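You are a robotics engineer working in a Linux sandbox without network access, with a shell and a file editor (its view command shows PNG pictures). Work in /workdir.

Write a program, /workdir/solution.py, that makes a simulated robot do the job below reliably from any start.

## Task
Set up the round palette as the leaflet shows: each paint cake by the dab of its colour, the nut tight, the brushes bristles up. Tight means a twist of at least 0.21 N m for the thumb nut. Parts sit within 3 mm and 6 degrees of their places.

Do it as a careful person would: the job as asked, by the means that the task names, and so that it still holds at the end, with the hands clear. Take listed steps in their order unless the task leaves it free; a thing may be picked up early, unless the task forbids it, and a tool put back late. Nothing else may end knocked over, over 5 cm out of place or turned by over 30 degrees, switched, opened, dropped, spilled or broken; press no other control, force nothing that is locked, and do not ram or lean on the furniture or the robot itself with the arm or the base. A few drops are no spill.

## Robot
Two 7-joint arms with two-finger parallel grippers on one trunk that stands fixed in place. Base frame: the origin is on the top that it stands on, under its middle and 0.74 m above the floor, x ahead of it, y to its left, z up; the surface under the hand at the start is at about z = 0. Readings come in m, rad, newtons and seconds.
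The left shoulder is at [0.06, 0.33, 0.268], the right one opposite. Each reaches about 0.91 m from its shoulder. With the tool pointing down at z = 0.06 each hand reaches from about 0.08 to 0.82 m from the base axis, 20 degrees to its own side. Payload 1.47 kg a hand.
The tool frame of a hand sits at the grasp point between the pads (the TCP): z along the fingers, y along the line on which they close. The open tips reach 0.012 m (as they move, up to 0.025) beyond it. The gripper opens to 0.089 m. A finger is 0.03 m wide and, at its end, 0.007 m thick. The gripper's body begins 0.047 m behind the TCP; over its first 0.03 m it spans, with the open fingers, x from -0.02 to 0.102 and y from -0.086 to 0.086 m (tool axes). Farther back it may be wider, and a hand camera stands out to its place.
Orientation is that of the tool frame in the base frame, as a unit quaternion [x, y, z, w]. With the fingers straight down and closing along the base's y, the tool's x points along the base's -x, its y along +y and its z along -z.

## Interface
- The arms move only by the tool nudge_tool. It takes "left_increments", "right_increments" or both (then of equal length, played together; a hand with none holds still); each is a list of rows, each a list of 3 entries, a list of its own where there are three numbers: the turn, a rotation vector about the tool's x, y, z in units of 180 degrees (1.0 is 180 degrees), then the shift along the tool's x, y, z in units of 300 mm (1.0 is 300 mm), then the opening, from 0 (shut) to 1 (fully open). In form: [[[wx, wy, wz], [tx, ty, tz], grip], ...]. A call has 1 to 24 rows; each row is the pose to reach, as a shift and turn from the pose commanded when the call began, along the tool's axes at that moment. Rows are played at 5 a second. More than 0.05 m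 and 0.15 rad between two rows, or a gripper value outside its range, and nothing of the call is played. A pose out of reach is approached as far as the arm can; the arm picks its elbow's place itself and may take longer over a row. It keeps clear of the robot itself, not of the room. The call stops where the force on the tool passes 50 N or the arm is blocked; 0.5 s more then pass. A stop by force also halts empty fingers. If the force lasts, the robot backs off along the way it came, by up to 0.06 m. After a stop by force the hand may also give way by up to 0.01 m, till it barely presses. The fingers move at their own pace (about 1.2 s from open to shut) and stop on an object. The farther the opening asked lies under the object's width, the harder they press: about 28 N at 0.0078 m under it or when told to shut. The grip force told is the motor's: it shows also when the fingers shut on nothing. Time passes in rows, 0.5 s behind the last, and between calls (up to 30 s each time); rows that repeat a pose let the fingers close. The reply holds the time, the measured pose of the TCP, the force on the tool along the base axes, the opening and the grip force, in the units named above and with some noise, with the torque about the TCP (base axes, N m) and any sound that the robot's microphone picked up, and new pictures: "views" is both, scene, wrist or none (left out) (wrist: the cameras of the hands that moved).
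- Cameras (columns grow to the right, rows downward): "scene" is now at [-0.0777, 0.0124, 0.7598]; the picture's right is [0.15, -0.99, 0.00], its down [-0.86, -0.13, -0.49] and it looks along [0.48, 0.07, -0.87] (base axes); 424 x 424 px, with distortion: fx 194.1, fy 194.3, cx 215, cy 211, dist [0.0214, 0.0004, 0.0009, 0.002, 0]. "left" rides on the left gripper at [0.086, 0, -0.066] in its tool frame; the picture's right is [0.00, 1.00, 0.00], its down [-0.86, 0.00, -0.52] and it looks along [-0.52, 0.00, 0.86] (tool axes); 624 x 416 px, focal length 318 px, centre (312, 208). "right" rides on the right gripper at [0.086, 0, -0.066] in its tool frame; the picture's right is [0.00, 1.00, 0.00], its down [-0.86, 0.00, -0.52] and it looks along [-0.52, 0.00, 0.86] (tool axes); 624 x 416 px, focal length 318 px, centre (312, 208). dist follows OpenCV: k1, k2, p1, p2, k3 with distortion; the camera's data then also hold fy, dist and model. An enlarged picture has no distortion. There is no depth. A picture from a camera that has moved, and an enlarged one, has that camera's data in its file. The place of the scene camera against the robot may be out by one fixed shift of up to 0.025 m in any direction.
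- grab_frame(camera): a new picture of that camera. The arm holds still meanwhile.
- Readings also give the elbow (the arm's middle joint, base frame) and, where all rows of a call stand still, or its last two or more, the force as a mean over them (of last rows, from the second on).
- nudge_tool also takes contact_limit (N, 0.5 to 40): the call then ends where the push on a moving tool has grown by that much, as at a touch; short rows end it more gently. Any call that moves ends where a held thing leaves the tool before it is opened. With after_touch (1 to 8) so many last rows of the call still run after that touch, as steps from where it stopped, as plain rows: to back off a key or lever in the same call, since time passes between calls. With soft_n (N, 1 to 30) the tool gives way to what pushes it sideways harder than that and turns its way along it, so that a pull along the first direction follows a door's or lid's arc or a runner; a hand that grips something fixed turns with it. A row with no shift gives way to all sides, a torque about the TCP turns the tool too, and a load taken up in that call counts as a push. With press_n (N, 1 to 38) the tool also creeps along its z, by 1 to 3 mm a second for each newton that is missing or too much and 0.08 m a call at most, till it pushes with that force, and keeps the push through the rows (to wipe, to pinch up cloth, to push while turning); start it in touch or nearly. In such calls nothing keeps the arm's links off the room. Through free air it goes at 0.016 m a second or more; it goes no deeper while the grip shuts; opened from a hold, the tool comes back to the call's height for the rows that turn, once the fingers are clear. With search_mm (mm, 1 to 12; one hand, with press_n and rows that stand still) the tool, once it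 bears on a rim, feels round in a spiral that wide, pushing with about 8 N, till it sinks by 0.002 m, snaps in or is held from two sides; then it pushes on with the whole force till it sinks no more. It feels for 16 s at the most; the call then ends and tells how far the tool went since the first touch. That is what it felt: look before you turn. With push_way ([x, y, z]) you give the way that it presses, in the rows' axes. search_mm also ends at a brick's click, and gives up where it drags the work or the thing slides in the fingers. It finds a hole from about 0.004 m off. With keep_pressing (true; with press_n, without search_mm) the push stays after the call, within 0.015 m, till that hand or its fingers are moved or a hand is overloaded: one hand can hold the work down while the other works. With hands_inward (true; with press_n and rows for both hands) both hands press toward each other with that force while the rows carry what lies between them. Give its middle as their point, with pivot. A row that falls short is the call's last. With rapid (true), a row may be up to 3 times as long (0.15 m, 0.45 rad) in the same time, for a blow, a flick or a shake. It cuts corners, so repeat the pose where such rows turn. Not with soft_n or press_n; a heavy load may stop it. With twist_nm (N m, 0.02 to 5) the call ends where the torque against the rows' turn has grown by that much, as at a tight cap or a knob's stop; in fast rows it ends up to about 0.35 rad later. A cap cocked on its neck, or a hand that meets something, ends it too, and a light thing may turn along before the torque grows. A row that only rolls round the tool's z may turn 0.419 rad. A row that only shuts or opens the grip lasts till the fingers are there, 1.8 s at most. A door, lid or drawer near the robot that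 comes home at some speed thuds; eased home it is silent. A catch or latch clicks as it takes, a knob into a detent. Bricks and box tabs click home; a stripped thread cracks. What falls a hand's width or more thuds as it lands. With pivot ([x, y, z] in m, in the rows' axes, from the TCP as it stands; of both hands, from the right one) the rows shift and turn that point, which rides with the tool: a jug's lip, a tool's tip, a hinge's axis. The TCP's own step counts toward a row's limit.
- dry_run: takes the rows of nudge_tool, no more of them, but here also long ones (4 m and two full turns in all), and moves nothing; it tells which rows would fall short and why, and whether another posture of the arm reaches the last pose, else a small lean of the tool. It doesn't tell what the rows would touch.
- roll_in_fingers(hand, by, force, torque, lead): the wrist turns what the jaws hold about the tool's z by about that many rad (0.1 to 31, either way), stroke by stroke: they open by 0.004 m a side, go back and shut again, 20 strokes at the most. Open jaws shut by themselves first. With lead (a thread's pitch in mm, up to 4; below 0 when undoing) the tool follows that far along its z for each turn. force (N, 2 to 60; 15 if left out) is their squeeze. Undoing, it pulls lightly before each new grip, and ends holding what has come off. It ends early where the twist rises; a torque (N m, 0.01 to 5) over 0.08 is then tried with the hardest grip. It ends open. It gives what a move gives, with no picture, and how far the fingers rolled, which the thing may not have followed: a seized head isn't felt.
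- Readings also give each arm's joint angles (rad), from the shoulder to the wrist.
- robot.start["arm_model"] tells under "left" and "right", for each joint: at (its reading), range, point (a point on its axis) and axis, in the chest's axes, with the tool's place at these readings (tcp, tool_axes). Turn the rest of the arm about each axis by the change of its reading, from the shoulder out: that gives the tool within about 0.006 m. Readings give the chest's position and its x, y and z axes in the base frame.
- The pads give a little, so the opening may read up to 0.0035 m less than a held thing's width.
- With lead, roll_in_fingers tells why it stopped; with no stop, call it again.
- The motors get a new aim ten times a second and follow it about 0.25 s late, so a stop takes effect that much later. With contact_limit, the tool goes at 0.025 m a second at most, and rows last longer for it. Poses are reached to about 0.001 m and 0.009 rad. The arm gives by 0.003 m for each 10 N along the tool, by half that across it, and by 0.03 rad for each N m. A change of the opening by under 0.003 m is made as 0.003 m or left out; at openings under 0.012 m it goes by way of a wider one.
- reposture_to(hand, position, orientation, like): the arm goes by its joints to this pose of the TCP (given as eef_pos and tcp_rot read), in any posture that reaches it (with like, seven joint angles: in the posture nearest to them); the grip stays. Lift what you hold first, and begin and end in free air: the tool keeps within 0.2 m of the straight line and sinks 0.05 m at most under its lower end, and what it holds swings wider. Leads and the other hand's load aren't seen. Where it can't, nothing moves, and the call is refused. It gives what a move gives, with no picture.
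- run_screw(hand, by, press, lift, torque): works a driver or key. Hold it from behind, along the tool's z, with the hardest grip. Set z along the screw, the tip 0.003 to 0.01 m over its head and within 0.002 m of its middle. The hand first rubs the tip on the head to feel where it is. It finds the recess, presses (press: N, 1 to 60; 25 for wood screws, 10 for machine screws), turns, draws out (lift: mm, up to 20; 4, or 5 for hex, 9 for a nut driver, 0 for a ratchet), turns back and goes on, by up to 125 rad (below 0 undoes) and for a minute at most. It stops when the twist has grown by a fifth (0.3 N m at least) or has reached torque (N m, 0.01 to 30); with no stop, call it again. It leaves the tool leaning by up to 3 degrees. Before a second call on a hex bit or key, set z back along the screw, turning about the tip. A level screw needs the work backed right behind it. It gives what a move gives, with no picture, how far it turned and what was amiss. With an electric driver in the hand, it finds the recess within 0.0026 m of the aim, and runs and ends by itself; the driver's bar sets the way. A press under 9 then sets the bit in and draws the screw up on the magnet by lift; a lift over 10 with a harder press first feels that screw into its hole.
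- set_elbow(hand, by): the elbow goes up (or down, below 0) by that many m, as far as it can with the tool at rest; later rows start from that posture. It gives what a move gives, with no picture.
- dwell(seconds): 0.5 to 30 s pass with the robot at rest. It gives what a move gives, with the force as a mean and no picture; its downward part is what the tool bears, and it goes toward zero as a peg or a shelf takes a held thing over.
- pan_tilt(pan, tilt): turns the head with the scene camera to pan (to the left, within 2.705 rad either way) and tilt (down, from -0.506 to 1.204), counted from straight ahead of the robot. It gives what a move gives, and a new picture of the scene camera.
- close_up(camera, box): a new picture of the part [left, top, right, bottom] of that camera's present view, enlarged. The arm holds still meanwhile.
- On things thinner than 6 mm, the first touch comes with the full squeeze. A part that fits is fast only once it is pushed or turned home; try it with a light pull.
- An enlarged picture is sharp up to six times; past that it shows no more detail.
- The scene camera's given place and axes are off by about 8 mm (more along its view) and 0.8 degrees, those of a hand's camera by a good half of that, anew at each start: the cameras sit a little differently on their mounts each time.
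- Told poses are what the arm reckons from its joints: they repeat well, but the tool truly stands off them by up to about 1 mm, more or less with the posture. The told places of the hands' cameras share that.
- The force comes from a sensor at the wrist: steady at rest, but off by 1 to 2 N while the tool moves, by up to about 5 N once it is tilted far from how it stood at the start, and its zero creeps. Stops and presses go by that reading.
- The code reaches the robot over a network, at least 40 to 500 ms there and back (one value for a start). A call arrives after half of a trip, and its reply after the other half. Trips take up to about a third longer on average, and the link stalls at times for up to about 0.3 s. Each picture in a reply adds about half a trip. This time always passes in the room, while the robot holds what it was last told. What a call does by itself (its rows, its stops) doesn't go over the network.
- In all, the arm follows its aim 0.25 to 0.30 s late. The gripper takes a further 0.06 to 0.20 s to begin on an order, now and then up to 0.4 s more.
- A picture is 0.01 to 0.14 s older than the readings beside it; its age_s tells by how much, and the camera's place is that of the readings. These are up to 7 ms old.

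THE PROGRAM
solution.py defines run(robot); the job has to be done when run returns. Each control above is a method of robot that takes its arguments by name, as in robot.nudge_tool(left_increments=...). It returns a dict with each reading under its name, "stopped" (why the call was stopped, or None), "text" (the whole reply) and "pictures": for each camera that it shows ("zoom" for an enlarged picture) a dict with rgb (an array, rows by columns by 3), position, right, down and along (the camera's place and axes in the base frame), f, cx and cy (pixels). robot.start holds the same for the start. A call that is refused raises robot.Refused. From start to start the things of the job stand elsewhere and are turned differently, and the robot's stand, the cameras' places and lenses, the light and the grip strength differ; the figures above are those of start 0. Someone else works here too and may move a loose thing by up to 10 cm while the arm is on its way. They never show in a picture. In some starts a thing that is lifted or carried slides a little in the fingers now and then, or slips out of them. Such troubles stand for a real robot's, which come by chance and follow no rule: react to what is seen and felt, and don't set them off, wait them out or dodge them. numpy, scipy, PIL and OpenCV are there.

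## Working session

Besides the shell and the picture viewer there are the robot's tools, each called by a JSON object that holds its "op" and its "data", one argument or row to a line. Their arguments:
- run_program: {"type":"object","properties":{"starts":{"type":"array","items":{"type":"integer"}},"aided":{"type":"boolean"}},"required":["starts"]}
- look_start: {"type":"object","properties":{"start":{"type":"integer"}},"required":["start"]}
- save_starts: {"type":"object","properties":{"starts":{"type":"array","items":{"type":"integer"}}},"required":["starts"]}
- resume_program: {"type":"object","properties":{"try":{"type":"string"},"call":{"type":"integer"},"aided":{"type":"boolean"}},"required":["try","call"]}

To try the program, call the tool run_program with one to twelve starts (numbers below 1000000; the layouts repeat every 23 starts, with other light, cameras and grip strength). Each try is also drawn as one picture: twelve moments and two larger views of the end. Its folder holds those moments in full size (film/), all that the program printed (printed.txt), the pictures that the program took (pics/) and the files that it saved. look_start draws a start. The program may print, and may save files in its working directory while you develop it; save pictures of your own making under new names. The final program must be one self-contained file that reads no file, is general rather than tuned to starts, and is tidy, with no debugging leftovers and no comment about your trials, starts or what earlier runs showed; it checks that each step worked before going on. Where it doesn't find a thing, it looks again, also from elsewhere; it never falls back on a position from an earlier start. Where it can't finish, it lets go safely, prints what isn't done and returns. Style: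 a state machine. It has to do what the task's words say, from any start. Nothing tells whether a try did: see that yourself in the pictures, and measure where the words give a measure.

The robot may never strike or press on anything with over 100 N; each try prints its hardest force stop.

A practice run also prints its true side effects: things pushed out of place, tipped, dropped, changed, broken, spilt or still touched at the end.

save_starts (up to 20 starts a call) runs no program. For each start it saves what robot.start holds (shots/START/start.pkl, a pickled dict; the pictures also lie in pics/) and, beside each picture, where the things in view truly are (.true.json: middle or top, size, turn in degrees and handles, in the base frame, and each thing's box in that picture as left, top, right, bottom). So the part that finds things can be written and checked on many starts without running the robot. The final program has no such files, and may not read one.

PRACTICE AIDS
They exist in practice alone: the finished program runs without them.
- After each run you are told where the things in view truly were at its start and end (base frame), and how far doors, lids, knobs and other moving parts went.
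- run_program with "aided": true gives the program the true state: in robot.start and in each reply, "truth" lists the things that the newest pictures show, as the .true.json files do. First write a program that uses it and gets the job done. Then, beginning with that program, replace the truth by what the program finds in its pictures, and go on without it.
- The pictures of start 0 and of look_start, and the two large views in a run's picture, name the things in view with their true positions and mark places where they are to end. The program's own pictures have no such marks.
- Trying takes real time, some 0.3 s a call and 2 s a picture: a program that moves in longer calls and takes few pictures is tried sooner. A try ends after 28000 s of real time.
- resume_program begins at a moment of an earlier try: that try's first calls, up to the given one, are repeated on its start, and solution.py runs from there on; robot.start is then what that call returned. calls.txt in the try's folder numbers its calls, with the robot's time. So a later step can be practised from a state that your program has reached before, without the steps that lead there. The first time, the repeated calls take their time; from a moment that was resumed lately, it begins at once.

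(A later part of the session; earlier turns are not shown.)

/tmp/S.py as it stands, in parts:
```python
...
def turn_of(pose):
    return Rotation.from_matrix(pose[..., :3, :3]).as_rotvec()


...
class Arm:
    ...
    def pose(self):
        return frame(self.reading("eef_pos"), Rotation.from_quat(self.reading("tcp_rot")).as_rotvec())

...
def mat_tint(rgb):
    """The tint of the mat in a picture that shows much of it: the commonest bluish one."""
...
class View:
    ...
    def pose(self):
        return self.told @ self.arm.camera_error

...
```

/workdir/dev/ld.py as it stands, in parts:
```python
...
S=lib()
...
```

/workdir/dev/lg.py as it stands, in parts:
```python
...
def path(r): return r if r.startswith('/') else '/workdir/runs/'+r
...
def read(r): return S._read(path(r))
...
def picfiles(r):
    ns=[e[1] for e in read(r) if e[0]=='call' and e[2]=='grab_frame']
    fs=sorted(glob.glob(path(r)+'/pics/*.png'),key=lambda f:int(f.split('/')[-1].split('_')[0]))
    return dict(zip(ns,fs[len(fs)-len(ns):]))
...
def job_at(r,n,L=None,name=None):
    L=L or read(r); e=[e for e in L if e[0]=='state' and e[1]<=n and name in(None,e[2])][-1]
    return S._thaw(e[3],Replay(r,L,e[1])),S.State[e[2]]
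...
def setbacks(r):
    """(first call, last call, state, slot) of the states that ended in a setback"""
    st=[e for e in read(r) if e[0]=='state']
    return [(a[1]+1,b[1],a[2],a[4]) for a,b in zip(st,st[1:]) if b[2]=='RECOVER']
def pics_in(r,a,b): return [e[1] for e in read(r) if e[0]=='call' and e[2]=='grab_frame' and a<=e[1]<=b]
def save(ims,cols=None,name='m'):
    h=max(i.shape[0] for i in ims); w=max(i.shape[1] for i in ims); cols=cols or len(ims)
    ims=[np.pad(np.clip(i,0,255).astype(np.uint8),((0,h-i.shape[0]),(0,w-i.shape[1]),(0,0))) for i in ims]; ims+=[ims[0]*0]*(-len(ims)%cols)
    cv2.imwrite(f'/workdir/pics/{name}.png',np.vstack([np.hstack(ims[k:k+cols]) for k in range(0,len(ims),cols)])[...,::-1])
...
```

{"op": "run_program", "data": {
  "starts": [92,93,94,95,96,97,98,99,100,101,102,103],
  "aided": false
}}

```text
start 92: the program ran to its end; ended at 1196 s after 550 calls; force stops 0; side effects: none; picture: runs/028_start92/film.png
truly, at the start (base frame, m): palette dish middle [0.388, 0.033, 0.05], turned -98.0 degrees; yellow paint cake middle [0.39, 0.241, 0.01], turned 20.0 degrees; orange paint cake middle [0.125, 0.108, 0.01], turned -143.0 degrees; red paint cake middle [0.234, -0.248, 0.01], turned 59.0 degrees; pink paint cake middle [0.324, -0.257, 0.01], turned -90.0 degrees; purple paint cake middle [0.489, -0.209, 0.01], turned -101.0 degrees; blue paint cake middle [0.288, -0.182, 0.01], turned -101.0 degrees; teal paint cake middle [0.375, 0.304, 0.01], turned 174.0 degrees; green paint cake middle [0.189, -0.081, 0.01], turned -164.0 degrees; beige paint cake middle [0.201, 0.273, 0.01], turned -155.0 degrees; brown paint cake middle [0.283, 0.315, 0.01], turned -99.0 degrees; grey paint cake middle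 [0.36, -0.165, 0.01], turned -113.0 degrees; black paint cake middle [0.196, 0.174, 0.01], turned -94.0 degrees; brush plate middle [0.571, 0.357, 0.007], turned -165.0 degrees; brush plate middle [0.489, 0.334, 0.007], turned -82.0 degrees; spacer sleeve middle [0.418, -0.185, 0.025], turned 86.0 degrees
truly, at the end (base frame, m): palette dish middle [0.387, 0.033, 0.05], turned -98.0 degrees; yellow paint cake middle [0.482, 0.02, 0.022], turned 32.0 degrees; orange paint cake middle [0.463, -0.026, 0.022], turned 89.0 degrees; red paint cake middle [0.423, -0.055, 0.022], turned -9.0 degrees; pink paint cake middle [0.374, -0.062, 0.022], turned 22.0 degrees; purple paint cake middle [0.329, -0.043, 0.022], turned 92.0 degrees; blue paint cake middle [0.299, -0.003, 0.022], turned -151.0 degrees; teal paint cake middle [0.293, 0.046, 0.022], turned -50.0 degrees; green paint cake middle [0.312, 0.091, 0.022], turned -13.0 degrees; beige paint cake middle [0.352, 0.121, 0.022], turned -122.0 degrees; brown paint cake middle [0.401, 0.127, 0.022], turned -127.0 degrees; grey paint cake middle [0.446, 0.108, 0.022], turned 158.0 degrees; black paint cake middle [0.476, 0.068, 0.022], turned -145.0 degrees; brush plate middle [0.387, 0.033, 0.019], turned -8.0 degrees; brush plate middle [0.388, 0.033, 0.083], turned 82.0 degrees; spacer sleeve middle [0.387, 0.032, 0.051], turned 156.0 degrees
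grasp: the left hand was stopped: stopped in row 6 (left hand): the held thing left the tool; the commanded pose is now the measured one
grasp: the left hand was stopped: stopped in row 6 (left hand): the held thing left the tool; the commanded pose is now the measured one
the palette is set up
calls 550 sim 1196 real 1661 cpu 70

start 93: the program ran to its end; ended at 1014 s after 496 calls; force stops 0; side effects: none; picture: runs/028_start93/film.png
truly, at the start (base frame, m): palette dish middle [0.32, 0.084, 0.05], turned -82.0 degrees; yellow paint cake middle [0.396, 0.284, 0.01], turned -80.0 degrees; orange paint cake middle [0.11, 0.161, 0.01], turned -78.0 degrees; red paint cake middle [0.227, -0.205, 0.01], turned -59.0 degrees; pink paint cake middle [0.296, -0.209, 0.01], turned -108.0 degrees; purple paint cake middle [0.362, -0.218, 0.01], turned -45.0 degrees; blue paint cake middle [0.317, -0.139, 0.01], turned -65.0 degrees; teal paint cake middle [0.363, 0.363, 0.01], turned -104.0 degrees; green paint cake middle [0.083, -0.154, 0.01], turned 169.0 degrees; beige paint cake middle [0.164, 0.362, 0.01], turned 57.0 degrees; brown paint cake middle [0.177, 0.288, 0.01], turned 70.0 degrees; grey paint cake middle [0.395, -0.133, 0.01], turned -57.0 degrees; black paint cake middle [0.307, 0.299, 0.01], turned -94.0 degrees; brush plate middle [0.519, 0.087, 0.007], turned 91.0 degrees; brush plate middle [0.485, 0.336, 0.007], turned -22.0 degrees; spacer sleeve middle [0.233, -0.144, 0.025], turned 143.0 degrees
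truly, at the end (base frame, m): palette dish middle [0.32, 0.084, 0.05], turned -82.0 degrees; yellow paint cake middle [0.415, 0.098, 0.022], turned 109.0 degrees; orange paint cake middle [0.409, 0.048, 0.022], turned -90.0 degrees; red paint cake middle [0.379, 0.01, 0.022], turned -130.0 degrees; pink paint cake middle [0.334, -0.01, 0.022], turned -59.0 degrees; purple paint cake middle [0.285, -0.004, 0.022], turned 104.0 degrees; blue paint cake middle [0.245, 0.024, 0.022], turned -77.0 degrees; teal paint cake middle [0.226, 0.07, 0.022], turned 165.0 degrees; green paint cake middle [0.232, 0.119, 0.022], turned 154.0 degrees; beige paint cake middle [0.261, 0.159, 0.022], turned 65.0 degrees; brown paint cake middle [0.306, 0.178, 0.022], turned 100.0 degrees; grey paint cake middle [0.355, 0.173, 0.022], turned 14.0 degrees; black paint cake middle [0.395, 0.143, 0.022], turned 114.0 degrees; brush plate middle [0.32, 0.084, 0.083], turned -171.0 degrees; brush plate middle [0.32, 0.083, 0.019], turned -82.0 degrees; spacer sleeve middle [0.32, 0.084, 0.051], turned 80.0 degrees
the palette is set up
calls 496 sim 1014 real 1546 cpu 59

start 94: the program ran to its end; ended at 1151 s after 581 calls; force stops 0; side effects: none; picture: runs/028_start94/film.png
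truly, at the start (base frame, m): palette dish middle [0.35, 0.08, 0.05], turned -90.0 degrees; yellow paint cake middle [0.379, 0.273, 0.01], turned -160.0 degrees; orange paint cake middle [0.138, 0.101, 0.01], turned 179.0 degrees; red paint cake middle [0.083, -0.14, 0.01], turned -20.0 degrees; pink paint cake middle [0.32, -0.206, 0.01], turned 149.0 degrees; purple paint cake middle [0.468, -0.115, 0.01], turned 98.0 degrees; blue paint cake middle [0.252, -0.108, 0.01], turned 164.0 degrees; teal paint cake middle [0.459, 0.357, 0.01], turned -109.0 degrees; green paint cake middle [0.171, -0.124, 0.01], turned 85.0 degrees; beige paint cake middle [0.198, 0.259, 0.01], turned -154.0 degrees; brown paint cake middle [0.35, 0.36, 0.01], turned -142.0 degrees; grey paint cake middle [0.317, -0.132, 0.01], turned -64.0 degrees; black paint cake middle [0.278, 0.285, 0.01], turned 167.0 degrees; brush plate middle [0.453, 0.273, 0.007], turned 16.0 degrees; brush plate middle [0.611, 0.432, 0.007], turned 152.0 degrees; spacer sleeve middle [0.097, 0.013, 0.025], turned -177.0 degrees
truly, at the end (base frame, m): palette dish middle [0.35, 0.08, 0.05], turned -90.0 degrees; yellow paint cake middle [0.445, 0.079, 0.022], turned 36.0 degrees; orange paint cake middle [0.433, 0.032, 0.022], turned 138.0 degrees; red paint cake middle [0.398, -0.003, 0.022], turned -79.0 degrees; pink paint cake middle [0.35, -0.015, 0.022], turned -122.0 degrees; purple paint cake middle [0.303, -0.002, 0.022], turned -83.0 degrees; blue paint cake middle [0.268, 0.032, 0.022], turned 64.0 degrees; teal paint cake middle [0.255, 0.08, 0.022], turned -50.0 degrees; green paint cake middle [0.268, 0.127, 0.022], turned 86.0 degrees; beige paint cake middle [0.302, 0.162, 0.022],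 turned -132.0 degrees; brown paint cake middle [0.35, 0.175, 0.022], turned -141.0 degrees; grey paint cake middle [0.398, 0.162, 0.022], turned 138.0 degrees; black paint cake middle [0.432, 0.127, 0.022], turned 125.0 degrees; brush plate middle [0.35, 0.08, 0.019], turned 0.0 degrees; brush plate middle [0.35, 0.08, 0.083], turned 180.0 degrees; spacer sleeve middle [0.35, 0.08, 0.051], turned 102.0 degrees
grasp: the right hand was stopped: stopped in row 6 (right hand): the held thing left the tool; the commanded pose is now the measured one
grasp: the pink paint cake is not where it was
grasp: the right hand was stopped: stopped in row 6 (right hand): the held thing left the tool; the commanded pose is now the measured one
grasp: the left hand was stopped: stopped in row 6 (left hand): the held thing left the tool; the commanded pose is now the measured one
insert: the thumb nut stopped 1.2 mm over its seat
the palette is set up
calls 581 sim 1151 real 1707 cpu 80

start 95: the program ran to its end; ended at 931 s after 504 calls; force stops 0; side effects: none; picture: runs/028_start95/film.png
truly, at the start (base frame, m): palette dish middle [0.344, 0.176, 0.05], turned -89.0 degrees; yellow paint cake middle [0.453, 0.354, 0.01], turned -73.0 degrees; orange paint cake middle [0.162, 0.358, 0.01], turned -113.0 degrees; red paint cake middle [0.135, -0.155, 0.01], turned 81.0 degrees; pink paint cake middle [0.145, 0.024, 0.01], turned -45.0 degrees; purple paint cake middle [0.375, -0.087, 0.01], turned -107.0 degrees; blue paint cake middle [0.309, -0.006, 0.01], turned -78.0 degrees; teal paint cake middle [0.382, 0.353, 0.01], turned 180.0 degrees; green paint cake middle [0.191, -0.068, 0.01], turned 19.0 degrees; beige paint cake middle [0.092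, 0.424, 0.01], turned -137.0 degrees; brown paint cake middle [0.268, 0.434, 0.01], turned -86.0 degrees; grey paint cake middle [0.369, -0.002, 0.01], turned -101.0 degrees; black paint cake middle [0.262, 0.371, 0.01], turned -116.0 degrees; brush plate middle [0.359, 0.428, 0.007], turned -135.0 degrees; brush plate middle [0.497, 0.505, 0.007], turned 139.0 degrees; spacer sleeve middle [0.457, -0.076, 0.025], turned -62.0 degrees
truly, at the end (base frame, m): palette dish middle [0.344, 0.176, 0.05], turned -89.0 degrees; yellow paint cake middle [0.439, 0.178, 0.022], turned -91.0 degrees; orange paint cake middle [0.427, 0.13, 0.022], turned -112.0 degrees; red paint cake middle [0.394, 0.094, 0.022], turned 42.0 degrees; pink paint cake middle [0.346, 0.081, 0.022], turned 134.0 degrees; purple paint cake middle [0.298, 0.092, 0.022], turned -104.0 degrees; blue paint cake middle [0.262, 0.126, 0.022], turned 25.0 degrees; teal paint cake middle [0.248, 0.174, 0.022], turned 141.0 degrees; green paint cake middle [0.26, 0.222, 0.022], turned 160.0 degrees; beige paint cake middle [0.294, 0.257, 0.022], turned 165.0 degrees; brown paint cake middle [0.342, 0.271, 0.022], turned -125.0 degrees; grey paint cake middle [0.39, 0.259, 0.022], turned -162.0 degrees; black paint cake middle [0.425, 0.225, 0.022], turned 165.0 degrees; brush plate middle [0.344, 0.176, 0.083], turned -179.0 degrees; brush plate middle [0.344, 0.176, 0.019], turned 92.0 degrees; spacer sleeve middle [0.344, 0.176, 0.051], turned -172.0 degrees
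the palette is set up
calls 504 sim 931 real 1409 cpu 60

start 96: the program ran to its end; ended at 3770 s after 2008 calls; force stops 2, the hardest at 132 N; side effects: none; picture: runs/028_start96/film.png
truly, at the start (base frame, m): palette dish middle [0.3, -0.27, 0.05], turned -90.0 degrees; yellow paint cake middle [0.321, -0.075, 0.01], turned -81.0 degrees; orange paint cake middle [0.166, -0.09, 0.01], turned 108.0 degrees; red paint cake middle [0.113, -0.455, 0.01], turned 145.0 degrees; pink paint cake middle [0.327, -0.472, 0.01], turned -95.0 degrees; purple paint cake middle [0.258, -0.525, 0.01], turned 180.0 degrees; blue paint cake middle [0.262, -0.459, 0.01], turned -93.0 degrees; teal paint cake middle [0.341, 0.008, 0.01], turned -117.0 degrees; green paint cake middle [0.18, -0.475, 0.01], turned -95.0 degrees; beige paint cake middle [0.025, -0.092, 0.01], turned -18.0 degrees; brown paint cake middle [0.183, -0.011, 0.01], turned -118.0 degrees; grey paint cake middle [0.397, -0.46, 0.01], turned 30.0 degrees; black paint cake middle [0.251, -0.07, 0.01], turned -98.0 degrees; brush plate middle [0.419, -0.08, 0.007], turned -165.0 degrees; brush plate middle [0.561, 0.071, 0.007], turned 16.0 degrees; spacer sleeve middle [0.469, -0.151, 0.025], turned 160.0 degrees
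truly, at the end (base frame, m): palette dish middle [0.3, -0.27, 0.05], turned -90.0 degrees; yellow paint cake middle [0.395, -0.27, 0.022], turned -122.0 degrees; orange paint cake middle [0.383, -0.318, 0.022], turned 46.0 degrees; red paint cake middle [0.348, -0.353, 0.022], turned -136.0 degrees; blue paint cake middle [0.217, -0.318, 0.022], turned 165.0 degrees; teal paint cake middle [0.205, -0.27, 0.022], turned -35.0 degrees; green paint cake middle [0.218, -0.223, 0.022], turned -13.0 degrees; beige paint cake middle [0.025, -0.092, 0.01], turned -18.0 degrees; brown paint cake middle [0.183, -0.011, 0.01], turned -118.0 degrees; grey paint cake middle [0.397, -0.46, 0.01], turned 30.0 degrees; black paint cake middle [0.383, -0.223, 0.022], turned 143.0 degrees; brush plate middle [0.419, -0.08, 0.007], turned -165.0 degrees; brush plate middle [0.561, 0.071, 0.007], turned 16.0 degrees; spacer sleeve middle [0.469, -0.151, 0.025], turned 160.0 degrees; class brush middle [0.299, 0.138, 0.018], turned -83.0 degrees; class brush middle [0.304, 0.093, 0.018], turned -83.0 degrees
approach: no hand can take the pink paint cake
approach: the pink paint cake is not where it was
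approach: the pink paint cake is not where it was
approach: the pink paint cake is not where it was
approach: the pink paint cake is not where it was
approach: the pink paint cake is not where it was
approach: the pink paint cake is not where it was
search: the pink paint cake is not to be found
approach: the pink paint cake is not where it was
approach: the pink paint cake is not where it was
approach: the pink paint cake is not where it was
approach: the pink paint cake is not where it was
approach: the pink paint cake is not where it was
approach: the pink paint cake is not where it was
approach: the pink paint cake is not where it was
approach: the pink paint cake is not where it was
search: the grey paint cake is not to be found
search: the grey paint cake is not to be found
search: the grey paint cake is not to be found
search: the grey paint cake is not to be found
approach: the grey paint cake is not where it was
search: the right arm was stopped on its way: stopped (right hand): the force on the tool passed its limit at 103 N (the readings are from after the stop); the commanded pose is now the measured one
approach: the grey paint cake is not where it was
search: the grey paint cake is not to be found
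search: the grey paint cake is not to be found
search: the grey paint cake is not to be found
approach: the grey paint cake is not where it was
approach: the grey paint cake is not where it was
search: the grey paint cake is not to be found
search: the grey paint cake is not to be found
approach: the grey paint cake is not where it was
approach: the grey paint cake is not where it was
approach: the grey paint cake is not where it was
search: the right arm was stopped on its way: stopped (right hand): the force on the tool passed its limit at 132 N (the readings are from after the stop); the commanded pose is now the measured one
search: the grey paint cake is not to be found
search: the grey paint cake is not to be found
search: the grey paint cake is not to be found
DEV STOP
calls 2008 sim 3769 real 4771 cpu 1167

start 97: the program ran to its end; ended at 975 s after 514 calls; force stops 0; side effects: none; picture: runs/028_start97/film.png
truly, at the start (base frame, m): palette dish middle [0.389, 0.166, 0.05], turned -88.0 degrees; yellow paint cake middle [0.391, 0.364, 0.01], turned -79.0 degrees; orange paint cake middle [0.199, 0.357, 0.01], turned 165.0 degrees; red paint cake middle [0.257, -0.029, 0.01], turned -76.0 degrees; pink paint cake middle [0.289, -0.128, 0.01], turned -128.0 degrees; purple paint cake middle [0.382, -0.069, 0.01], turned -105.0 degrees; blue paint cake middle [0.314, -0.012, 0.01], turned -90.0 degrees; teal paint cake middle [0.379, 0.427, 0.01], turned -98.0 degrees; green paint cake middle [0.119, 0.024, 0.01], turned -82.0 degrees; brown paint cake middle [0.31, 0.433, 0.01], turned -98.0 degrees; grey paint cake middle [0.403, -0.01, 0.01], turned -89.0 degrees; black paint cake middle [0.329, 0.353, 0.01], turned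 -95.0 degrees; brush plate middle [0.49, 0.356, 0.007], turned 96.0 degrees; brush plate middle [0.487, 0.457, 0.007], turned -59.0 degrees; spacer sleeve middle [0.164, -0.05, 0.025], turned 146.0 degrees; class brush middle [0.345, 0.585, 0.018], turned -84.0 degrees
truly, at the end (base frame, m): palette dish middle [0.389, 0.166, 0.05], turned -88.0 degrees; yellow paint cake middle [0.484, 0.169, 0.022], turned 86.0 degrees; orange paint cake middle [0.472, 0.121, 0.022], turned 51.0 degrees; red paint cake middle [0.439, 0.085, 0.022], turned 167.0 degrees; pink paint cake middle [0.391, 0.071, 0.022], turned -46.0 degrees; purple paint cake middle [0.344, 0.082, 0.022], turned 32.0 degrees; blue paint cake middle [0.308, 0.116, 0.022], turned 131.0 degrees; teal paint cake middle [0.293, 0.163, 0.022], turned -137.0 degrees; green paint cake middle [0.305, 0.211, 0.022], turned 82.0 degrees; beige paint cake middle [0.338, 0.247, 0.022], turned 137.0 degrees; brown paint cake middle [0.386, 0.261, 0.022], turned 6.0 degrees; grey paint cake middle [0.434, 0.25, 0.022], turned -49.0 degrees; black paint cake middle [0.47, 0.216, 0.022], turned 128.0 degrees; brush plate middle [0.389, 0.166, 0.019], turned 92.0 degrees; brush plate middle [0.388, 0.167, 0.083], turned -88.0 degrees; spacer sleeve middle [0.389, 0.166, 0.051], turned -132.0 degrees
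approach: the brush is not where it was
the palette is set up
calls 514 sim 974 real 1416 cpu 57

start 98: the program ran to its end; ended at 964 s after 518 calls; force stops 0; side effects: none; picture: runs/028_start98/film.png
truly, at the start (base frame, m): palette dish middle [0.35, 0.08, 0.05], turned -90.0 degrees; yellow paint cake middle [0.404, 0.286, 0.01], turned -92.0 degrees; orange paint cake middle [0.251, 0.261, 0.01], turned -132.0 degrees; red paint cake middle [0.149, -0.167, 0.01], turned 20.0 degrees; pink paint cake middle [0.231, -0.209, 0.01], turned -77.0 degrees; purple paint cake middle [0.358, -0.187, 0.01], turned -97.0 degrees; blue paint cake middle [0.363, -0.094, 0.01], turned -90.0 degrees; teal paint cake middle [0.396, 0.352, 0.01], turned -28.0 degrees; green paint cake middle [0.194, -0.101, 0.01], turned 170.0 degrees; beige paint cake middle [0.082, 0.216, 0.01], turned -106.0 degrees; brown paint cake middle [0.311, 0.376, 0.01], turned 46.0 degrees; grey paint cake middle [0.455, -0.121, 0.01], turned 84.0 degrees; black paint cake middle [0.316, 0.281, 0.01], turned -87.0 degrees; brush plate middle [0.496, 0.295, 0.007], turned 33.0 degrees; brush plate middle [0.562, 0.395, 0.007], turned 30.0 degrees; spacer sleeve middle [0.517, -0.119, 0.025], turned 96.0 degrees
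truly, at the end (base frame, m): palette dish middle [0.35, 0.08, 0.05], turned -90.0 degrees; yellow paint cake middle [0.445, 0.08, 0.022], turned 147.0 degrees; orange paint cake middle [0.432, 0.033, 0.022], turned 146.0 degrees; red paint cake middle [0.398, -0.002, 0.022], turned -4.0 degrees; pink paint cake middle [0.35, -0.016, 0.022], turned -98.0 degrees; purple paint cake middle [0.302, -0.002, 0.022], turned -38.0 degrees; blue paint cake middle [0.267, 0.032, 0.022], turned -29.0 degrees; teal paint cake middle [0.255, 0.08, 0.022], turned 32.0 degrees; green paint cake middle [0.267, 0.127, 0.022], turned -95.0 degrees; beige paint cake middle [0.302, 0.162, 0.022], turned -7.0 degrees; brown paint cake middle [0.349, 0.174, 0.022], turned 26.0 degrees; grey paint cake middle [0.398, 0.162, 0.022], turned -16.0 degrees; black paint cake middle [0.432, 0.127, 0.022], turned -22.0 degrees; brush plate middle [0.35, 0.079, 0.083], turned 0.0 degrees; brush plate middle [0.35, 0.079, 0.019], turned -180.0 degrees; spacer sleeve middle [0.35, 0.079, 0.051], turned 83.0 degrees
insert: the brush stopped 77.2 mm over its seat
the palette is set up
calls 518 sim 964 real 1457 cpu 62

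start 99: the program ran to its end; ended at 956 s after 507 calls; force stops 0; side effects: none; picture: runs/028_start99/film.png
truly, at the start (base frame, m): palette dish middle [0.343, 0.067, 0.05], turned -91.0 degrees; yellow paint cake middle [0.364, 0.281, 0.01], turned -83.0 degrees; orange paint cake middle [0.152, 0.204, 0.01], turned 140.0 degrees; red paint cake middle [0.218, -0.191, 0.01], turned -80.0 degrees; pink paint cake middle [0.443, -0.215, 0.01], turned -89.0 degrees; purple paint cake middle [0.362, -0.209, 0.01], turned 174.0 degrees; blue paint cake middle [0.239, -0.113, 0.01], turned -68.0 degrees; teal paint cake middle [0.439, 0.319, 0.01], turned -80.0 degrees; green paint cake middle [0.113, -0.018, 0.01], turned 84.0 degrees; beige paint cake middle [0.205, 0.406, 0.01], turned 158.0 degrees; brown paint cake middle [0.224, 0.246, 0.01], turned 75.0 degrees; grey paint cake middle [0.421, -0.122, 0.01], turned -77.0 degrees; black paint cake middle [0.282, 0.342, 0.01], turned -112.0 degrees; brush plate middle [0.57, 0.347, 0.007], turned -99.0 degrees; brush plate middle [0.52, 0.477, 0.007], turned -4.0 degrees; spacer sleeve middle [0.514, -0.018, 0.025], turned 100.0 degrees
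truly, at the end (base frame, m): palette dish middle [0.343, 0.067, 0.05], turned -91.0 degrees; yellow paint cake middle [0.439, 0.066, 0.022], turned 117.0 degrees; orange paint cake middle [0.425, 0.019, 0.022], turned 158.0 degrees; red paint cake middle [0.39, -0.016, 0.022], turned -162.0 degrees; pink paint cake middle [0.342, -0.028, 0.022], turned -130.0 degrees; purple paint cake middle [0.295, -0.014, 0.022], turned 153.0 degrees; blue paint cake middle [0.26, 0.02, 0.022], turned 171.0 degrees; teal paint cake middle [0.248, 0.069, 0.022], turned 48.0 degrees; green paint cake middle [0.262, 0.116, 0.022], turned 123.0 degrees; beige paint cake middle [0.297, 0.15, 0.022], turned 93.0 degrees; brown paint cake middle [0.345, 0.162, 0.022], turned 158.0 degrees; grey paint cake middle [0.393, 0.149, 0.022], turned -159.0 degrees; black paint cake middle [0.427, 0.113, 0.022], turned -173.0 degrees; brush plate middle [0.344, 0.067, 0.083], turned 89.0 degrees; brush plate middle [0.344, 0.067, 0.019], turned 179.0 degrees; spacer sleeve middle [0.344, 0.067, 0.051], turned 104.0 degrees
the palette is set up
calls 507 sim 956 real 1312 cpu 57

start 100: the program ran to its end; ended at 1075 s after 549 calls; force stops 0; side effects: none; picture: runs/028_start100/film.png
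truly, at the start (base frame, m): palette dish middle [0.386, 0.079, 0.05], turned -90.0 degrees; yellow paint cake middle [0.368, 0.287, 0.01], turned -89.0 degrees; orange paint cake middle [0.09, 0.089, 0.01], turned 103.0 degrees; red paint cake middle [0.161, -0.189, 0.01], turned 52.0 degrees; pink paint cake middle [0.258, -0.201, 0.01], turned 73.0 degrees; purple paint cake middle [0.45, -0.144, 0.01], turned -65.0 degrees; blue paint cake middle [0.264, -0.127, 0.01], turned -88.0 degrees; teal paint cake middle [0.393, 0.365, 0.01], turned -88.0 degrees; green paint cake middle [0.196, -0.089, 0.01], turned -35.0 degrees; beige paint cake middle [0.195, 0.28, 0.01], turned 167.0 degrees; brown paint cake middle [0.247, 0.357, 0.01], turned -29.0 degrees; grey paint cake middle [0.365, -0.133, 0.01], turned -75.0 degrees; black paint cake middle [0.3, 0.272, 0.01], turned -93.0 degrees; brush plate middle [0.458, 0.284, 0.007], turned -71.0 degrees; brush plate middle [0.615, 0.343, 0.007], turned -4.0 degrees; spacer sleeve middle [0.481, -0.23, 0.025], turned -56.0 degrees
truly, at the end (base frame, m): palette dish middle [0.386, 0.079, 0.05], turned -90.0 degrees; yellow paint cake middle [0.48, 0.078, 0.022], turned 10.0 degrees; orange paint cake middle [0.468, 0.031, 0.022], turned 142.0 degrees; red paint cake middle [0.433, -0.004, 0.022], turned 10.0 degrees; pink paint cake middle [0.385, -0.016, 0.022], turned -29.0 degrees; purple paint cake middle [0.337, -0.003, 0.022], turned -103.0 degrees; blue paint cake middle [0.303, 0.032, 0.022], turned 70.0 degrees; teal paint cake middle [0.29, 0.08, 0.022], turned 88.0 degrees; green paint cake middle [0.303, 0.127, 0.022], turned 165.0 degrees; beige paint cake middle [0.338, 0.161, 0.022], turned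 -147.0 degrees; brown paint cake middle [0.386, 0.174, 0.022], turned -49.0 degrees; grey paint cake middle [0.434, 0.161, 0.022], turned 104.0 degrees; black paint cake middle [0.468, 0.126, 0.022], turned 47.0 degrees; brush plate middle [0.386, 0.079, 0.019], turned -91.0 degrees; brush plate middle [0.386, 0.079, 0.083], turned 180.0 degrees; spacer sleeve middle [0.385, 0.078, 0.051], turned 72.0 degrees
grasp: the left hand was stopped: stopped in row 6 (left hand): the held thing left the tool; the commanded pose is now the measured one
insert: the brush stopped 77.8 mm over its seat
the palette is set up
calls 549 sim 1075 real 1620 cpu 66

start 101: the program ran to its end; ended at 1109 s after 567 calls; force stops 0; side effects: none; picture: runs/028_start101/film.png
truly, at the start (base frame, m): palette dish middle [0.35, 0.18, 0.05], turned -90.0 degrees; yellow paint cake middle [0.381, 0.383, 0.01], turned -80.0 degrees; red paint cake middle [0.165, -0.065, 0.01], turned 29.0 degrees; pink paint cake middle [0.287, -0.075, 0.01], turned -100.0 degrees; purple paint cake middle [0.431, -0.092, 0.01], turned -151.0 degrees; blue paint cake middle [0.305, -0.008, 0.01], turned -89.0 degrees; teal paint cake middle [0.387, 0.45, 0.01], turned -82.0 degrees; green paint cake middle [0.211, 0.001, 0.01], turned -106.0 degrees; grey paint cake middle [0.417, -0.001, 0.01], turned -101.0 degrees; brush plate middle [0.463, 0.369, 0.007], turned -169.0 degrees; brush plate middle [0.56, 0.441, 0.007], turned -4.0 degrees; spacer sleeve middle [0.104, 0.121, 0.025], turned -47.0 degrees; class brush middle [0.432, 0.562, 0.018], turned -106.0 degrees; class brush middle [0.419, 0.519, 0.018], turned -106.0 degrees; class brush middle [0.328, -0.189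, 0.018], turned -118.0 degrees; class brush middle [0.307, -0.228, 0.018], turned -118.0 degrees
truly, at the end (base frame, m): palette dish middle [0.35, 0.18, 0.05], turned -90.0 degrees; yellow paint cake middle [0.445, 0.179, 0.022], turned 135.0 degrees; orange paint cake middle [0.433, 0.132, 0.022], turned -109.0 degrees; red paint cake middle [0.397, 0.097, 0.022], turned -160.0 degrees; pink paint cake middle [0.35, 0.085, 0.022], turned 37.0 degrees; purple paint cake middle [0.302, 0.097, 0.022], turned -12.0 degrees; blue paint cake middle [0.267, 0.132, 0.022], turned 130.0 degrees; teal paint cake middle [0.255, 0.179, 0.022], turned -84.0 degrees; green paint cake middle [0.267, 0.227, 0.022], turned -62.0 degrees; beige paint cake middle [0.303, 0.262, 0.022], turned 177.0 degrees; brown paint cake middle [0.35, 0.275, 0.022], turned 29.0 degrees; grey paint cake middle [0.398, 0.262, 0.022], turned -23.0 degrees; black paint cake middle [0.432, 0.227, 0.022], turned -177.0 degrees; brush plate middle [0.35, 0.179, 0.083], turned 180.0 degrees; brush plate middle [0.35, 0.18, 0.019], turned -180.0 degrees; spacer sleeve middle [0.35, 0.179, 0.051], turned 11.0 degrees
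grasp: the right hand was stopped: stopped in row 6 (right hand): the held thing left the tool; the commanded pose is now the measured one
carry: the left arm was stopped on its way: stopped (left hand): the held thing left the tool; the commanded pose is now the measured one
grasp: the left hand was stopped: stopped in row 6 (left hand): the held thing left the tool; the commanded pose is now the measured one
the palette is set up
calls 567 sim 1109 real 1602 cpu 74

start 102: the program ran to its end; ended at 1323 s after 622 calls; force stops 0; side effects: none; picture: runs/028_start102/film.png
truly, at the start (base frame, m): palette dish middle [0.224, -0.01, 0.05], turned -90.0 degrees; yellow paint cake middle [0.402, 0.092, 0.01], turned -92.0 degrees; orange paint cake middle [0.153, 0.166, 0.01], turned -99.0 degrees; red paint cake middle [-0.012, -0.23, 0.01], turned 175.0 degrees; pink paint cake middle [0.234, -0.288, 0.01], turned 103.0 degrees; purple paint cake middle [0.311, -0.299, 0.01], turned -65.0 degrees; blue paint cake middle [0.228, -0.212, 0.01], turned -91.0 degrees; teal paint cake middle [0.403, 0.169, 0.01], turned 28.0 degrees; green paint cake middle [0.028, -0.167, 0.01], turned -54.0 degrees; beige paint cake middle [0.153, 0.247, 0.01], turned -99.0 degrees; brown paint cake middle [0.305, 0.234, 0.01], turned -103.0 degrees; grey paint cake middle [0.333, -0.196, 0.01], turned 36.0 degrees; black paint cake middle [0.245, 0.171, 0.01], turned -85.0 degrees; brush plate middle [0.442, 0.25, 0.007], turned -90.0 degrees; brush plate middle [-0.023, 0.209, 0.007], turned 90.0 degrees; spacer sleeve middle [0.43, -0.268, 0.025], turned 111.0 degrees
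truly, at the end (base frame, m): palette dish middle [0.191, -0.052, 0.05], turned -91.0 degrees; yellow paint cake middle [0.286, -0.054, 0.022], turned -14.0 degrees; orange paint cake middle [0.272, -0.101, 0.022], turned -177.0 degrees; red paint cake middle [0.237, -0.135, 0.022], turned 94.0 degrees; pink paint cake middle [0.189, -0.147, 0.022], turned 141.0 degrees; purple paint cake middle [0.141, -0.134, 0.022], turned 18.0 degrees; blue paint cake middle [0.107, -0.098, 0.022], turned -72.0 degrees; teal paint cake middle [0.095, -0.051, 0.022], turned 64.0 degrees; green paint cake middle [0.109, -0.003, 0.022], turned 166.0 degrees; beige paint cake middle [0.145, 0.031, 0.022], turned -40.0 degrees; brown paint cake middle [0.192, 0.043, 0.022], turned 136.0 degrees; grey paint cake middle [0.24, 0.03, 0.022], turned -21.0 degrees; black paint cake middle [0.274, -0.006, 0.022], turned -126.0 degrees; brush plate middle [0.19, -0.052, 0.019], turned 179.0 degrees; brush plate middle [0.191, -0.052, 0.083], turned -91.0 degrees; spacer sleeve middle [0.191, -0.052, 0.051], turned 33.0 degrees
align: the dish is not where it was
the palette is set up
calls 622 sim 1322 real 1827 cpu 91

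start 103: the program ran to its end; ended at 1079 s after 501 calls; force stops 0; side effects: none; picture: runs/028_start103/film.png
truly, at the start (base frame, m): palette dish middle [0.35, -0.22, 0.05], turned -90.0 degrees; yellow paint cake middle [0.37, -0.024, 0.01], turned -95.0 degrees; orange paint cake middle [0.19, -0.046, 0.01], turned -104.0 degrees; pink paint cake middle [0.284, -0.457, 0.01], turned 163.0 degrees; purple paint cake middle [0.496, -0.413, 0.01], turned -98.0 degrees; blue paint cake middle [0.316, -0.393, 0.01], turned 178.0 degrees; teal paint cake middle [0.394, 0.091, 0.01], turned 75.0 degrees; beige paint cake middle [0.089, -0.082, 0.01], turned -63.0 degrees; brown paint cake middle [0.193, 0.034, 0.01], turned -93.0 degrees; grey paint cake middle [0.419, -0.437, 0.01], turned -79.0 degrees; black paint cake middle [0.297, -0.015, 0.01], turned -70.0 degrees; brush plate middle [0.458, -0.023, 0.007], turned -104.0 degrees; brush plate middle [0.522, 0.078, 0.007], turned 178.0 degrees; spacer sleeve middle [0.522, -0.575, 0.025], turned 92.0 degrees; class brush middle [0.325, 0.204, 0.018], turned -99.0 degrees; class brush middle [0.318, 0.16, 0.018], turned -99.0 degrees
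truly, at the end (base frame, m): palette dish middle [0.349, -0.22, 0.05], turned -90.0 degrees; yellow paint cake middle [0.444, -0.22, 0.022], turned 86.0 degrees; orange paint cake middle [0.431, -0.268, 0.022], turned -121.0 degrees; red paint cake middle [0.397, -0.302, 0.022], turned 7.0 degrees; pink paint cake middle [0.35, -0.315, 0.022], turned -156.0 degrees; purple paint cake middle [0.302, -0.302, 0.022], turned -85.0 degrees; blue paint cake middle [0.266, -0.268, 0.022], turned -60.0 degrees; teal paint cake middle [0.254, -0.221, 0.022], turned 54.0 degrees; green paint cake middle [0.267, -0.172, 0.022], turned 61.0 degrees; beige paint cake middle [0.302, -0.138, 0.022], turned -48.0 degrees; brown paint cake middle [0.349, -0.125, 0.022], turned 2.0 degrees; grey paint cake middle [0.397, -0.138, 0.022], turned 11.0 degrees; black paint cake middle [0.431, -0.173, 0.022], turned 23.0 degrees; brush plate middle [0.349, -0.22, 0.083], turned -90.0 degrees; brush plate middle [0.349, -0.22, 0.019], turned 0.0 degrees; spacer sleeve middle [0.35, -0.22, 0.051], turned -132.0 degrees
the palette is set up
calls 501 sim 1078 real 1575 cpu 59
```

```bash
cd /workdir; python3 - <<'E'
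import sys; sys.path[:0]=['/workdir/dev']
from lg import *
r='028_start96'
for s in setbacks(r): print(s)
job,_=job_at(r,setbacks(r)[0][0],name='APPROACH')
for p in job.room.parts: print(p, None if p.pose is None else p.pose[:3,3].round(3), round(p.merit,2))
print('dish',job.room.dish[:3,3])
for s in job.room.fixtures+job.room.clutter: print(s.pose[:3,3].round(3),np.round(s.half_width,3),round(s.half_height,3),np.degrees(np.arctan2(s.pose[1,0],s.pose[0,0])).round())
for a in job.room.arms: print(a.side,a.camera_error[:3,3],S.turn_of(a.camera_error),a.mat_tint)
E
```

```text
(57, 56, 'APPROACH', 'pink paint cake')
(71, 73, 'APPROACH', 'pink paint cake')
(84, 86, 'APPROACH', 'pink paint cake')
(97, 99, 'APPROACH', 'pink paint cake')
(110, 112, 'APPROACH', 'pink paint cake')
(123, 125, 'APPROACH', 'pink paint cake')
(136, 138, 'APPROACH', 'pink paint cake')
(140, 184, 'SEARCH', 'pink paint cake')
(195, 197, 'APPROACH', 'pink paint cake')
(208, 210, 'APPROACH', 'pink paint cake')
(221, 223, 'APPROACH', 'pink paint cake')
(234, 236, 'APPROACH', 'pink paint cake')
(247, 249, 'APPROACH', 'pink paint cake')
(260, 262, 'APPROACH', 'pink paint cake')
(281, 283, 'APPROACH', 'pink paint cake')
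(294, 296, 'APPROACH', 'pink paint cake')
(492, 593, 'SEARCH', 'grey paint cake')
(594, 685, 'SEARCH', 'grey paint cake')
(686, 783, 'SEARCH', 'grey paint cake')
(784, 869, 'SEARCH', 'grey paint cake')
(941, 945, 'APPROACH', 'grey paint cake')
(947, 981, 'SEARCH', 'grey paint cake')
(1034, 1039, 'APPROACH', 'grey paint cake')
(1041, 1146, 'SEARCH', 'grey paint cake')
(1147, 1228, 'SEARCH', 'grey paint cake')
(1230, 1238, 'SEARCH', 'grey paint cake')
(1314, 1318, 'APPROACH', 'grey paint cake')
(1374, 1379, 'APPROACH', 'grey paint cake')
(1381, 1469, 'SEARCH', 'grey paint cake')
(1470, 1559, 'SEARCH', 'grey paint cake')
(1597, 1602, 'APPROACH', 'grey paint cake')
(1653, 1658, 'APPROACH', 'grey paint cake')
(1708, 1713, 'APPROACH', 'grey paint cake')
(1715, 1766, 'SEARCH', 'grey paint cake')
(1768, 1835, 'SEARCH', 'grey paint cake')
(1836, 1920, 'SEARCH', 'grey paint cake')
(1921, 2008, 'SEARCH', 'grey paint cake')
pink paint cake [ 0.326 -0.473  0.01 ] 0.97
red paint cake [ 0.113 -0.453  0.009] 0.99
orange paint cake [ 0.165 -0.09   0.01 ] 0.95
yellow paint cake [ 0.32  -0.074  0.01 ] 0.91
green paint cake [ 0.179 -0.474  0.009] 0.99
teal paint cake [0.341 0.007 0.009] 1.0
blue paint cake [ 0.261 -0.459  0.009] 0.99
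purple paint cake [ 0.257 -0.525  0.009] 0.99
black paint cake [ 0.252 -0.07   0.009] 1.0
grey paint cake [ 0.396 -0.461  0.01 ] 0.92
brown paint cake [ 0.183 -0.01   0.009] 1.0
beige paint cake [ 0.027 -0.091  0.01 ] 0.93
brush plate [ 0.419 -0.081  0.007] 0.95
spacer sleeve [ 0.468 -0.151  0.025] 0.95
brush plate [0.561 0.069 0.007] 0.88
thumb nut [ 0.443 -0.542  0.009] 0.89
brush [ 0.297 -0.628  0.018] 0.91
brush [0.304 0.093 0.018] 0.89
brush [ 0.29  -0.673  0.018] 0.85
brush [0.299 0.138 0.018] 0.85
dish [ 0.3002 -0.2697  0.    ]
[ 0.688 -0.515  0.095] [0.08  0.215] 0.156 40.0
[ 1.276 -0.61   0.   ] [0.5 2. ] 1.5 0.0
[ 0.826 -1.61   0.   ] [0.2  0.52] 0.27 0.0
[0.826 0.39  0.   ] [0.2  0.52] 0.27 0.0
[0.595 0.3   0.   ] [0.04 0.02] 0.035 90.0
[-0.201  0.319  0.   ] [0.098 0.05 ] 0.035 15.0
[0.307 0.286 0.   ] [0.107 0.074] 0.035 4.0
[-0.086 -0.053  0.   ] [0.086 0.047] 0.035 51.0
[-0.176 -0.29   0.   ] [0.051 0.022] 0.035 54.0
[ 0.184 -0.524  0.   ] [0.345 0.224] 0.035 8.0
left [-0.0002 -0.0006  0.0009] [-0.0004 -0.0011 -0.0049] [-0.1178  0.1169]
right [-0.0054  0.0015  0.0077] [ 0.0047 -0.0038  0.0083] [ 0.0168 -0.0511]
```

View /workdir/runs/028_start96/film.png

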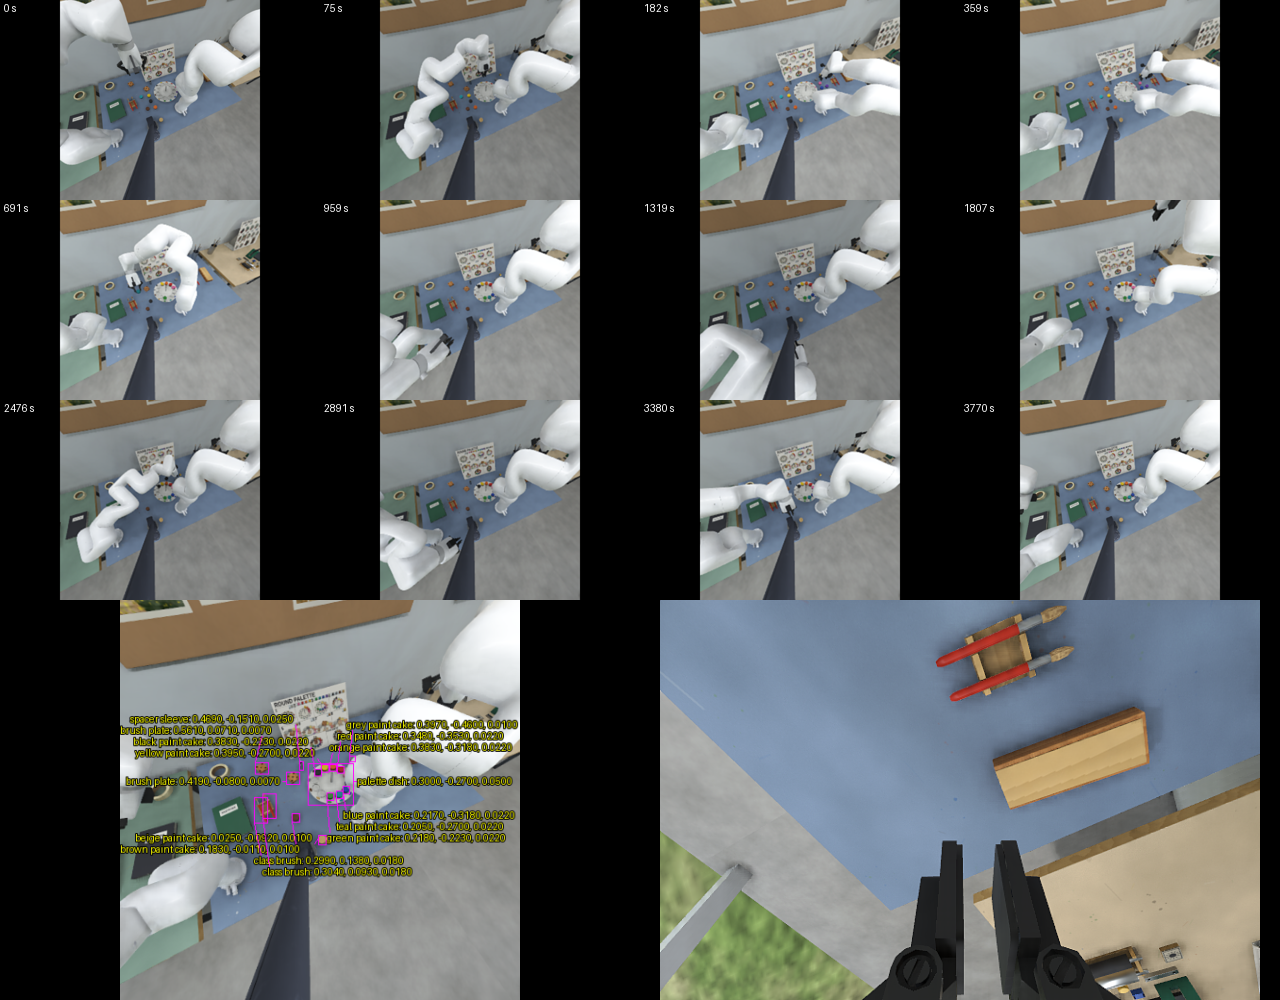

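```bash
cd /workdir; python3 dev/lg.py 028_start96 | grep -B2 "passed its limit" | cut -c1-200; python3 - <<'E'
import sys; sys.path[:0]=['/workdir/dev']
from lg import *
r='028_start96'; L=read(r)
ims=[]
for n in pics_in(r,0,56)[:12]:
    side=[e for e in L if e[0]=='call' and e[1]==n][0][3]['camera']
    im=cv2.imread(picfiles(r)[n])[...,::-1].copy(); t=S.mat_tint(im); print(n,side,t)
    im=cv2.resize(im,None,fx=.6,fy=.6,interpolation=cv2.INTER_AREA); cv2.putText(im,f'{n} {side}',(5,20),0,.6,(255,255,0),2); ims.append(im)
save(ims,3)
E
```

```text
979 repos r   [446.0, -258.1, 339.5] F [-0.5, -0.7, -0.1] w 0.0116 0.1 
980 repos r   [502.0, -226.0, 113.4] F [-0.8, -0.6, -0.3] w 0.0116 0.2 
981 repos r   [580.7, -208.0, 114.2] F [-0.8, -0.8, -0.3] w 0.0116 0.1 stopped : the force on the tool passed its limit at 103 N (the reading
--
1764 pic right
1765 repos r   [525.4, -232.2, 200.5] F [-1.3, -0.1, -0.4] w 0.0116 0.2 
1766 repos r   [593.9, -206.8, 126.4] F [-7.1, 0.2, 2.5] w 0.0116 0.1 stopped : the force on the tool passed its limit at 132 N (the reading
4 left [-0.1178  0.1169]
6 left [-0.1178  0.116 ]
8 left [-0.1178  0.1187]
10 left [-0.1178  0.1164]
12 left [-0.1187  0.1136]
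14 left [-0.1495 -0.147 ]
19 right [ 0.0168 -0.0511]
21 right [ 0.0196 -0.0619]
23 right [ 0.0109 -0.0445]
25 right [ 0.0182 -0.0513]
27 right [ 0.0192 -0.0651]
29 right [-0.1404  0.1393]
```

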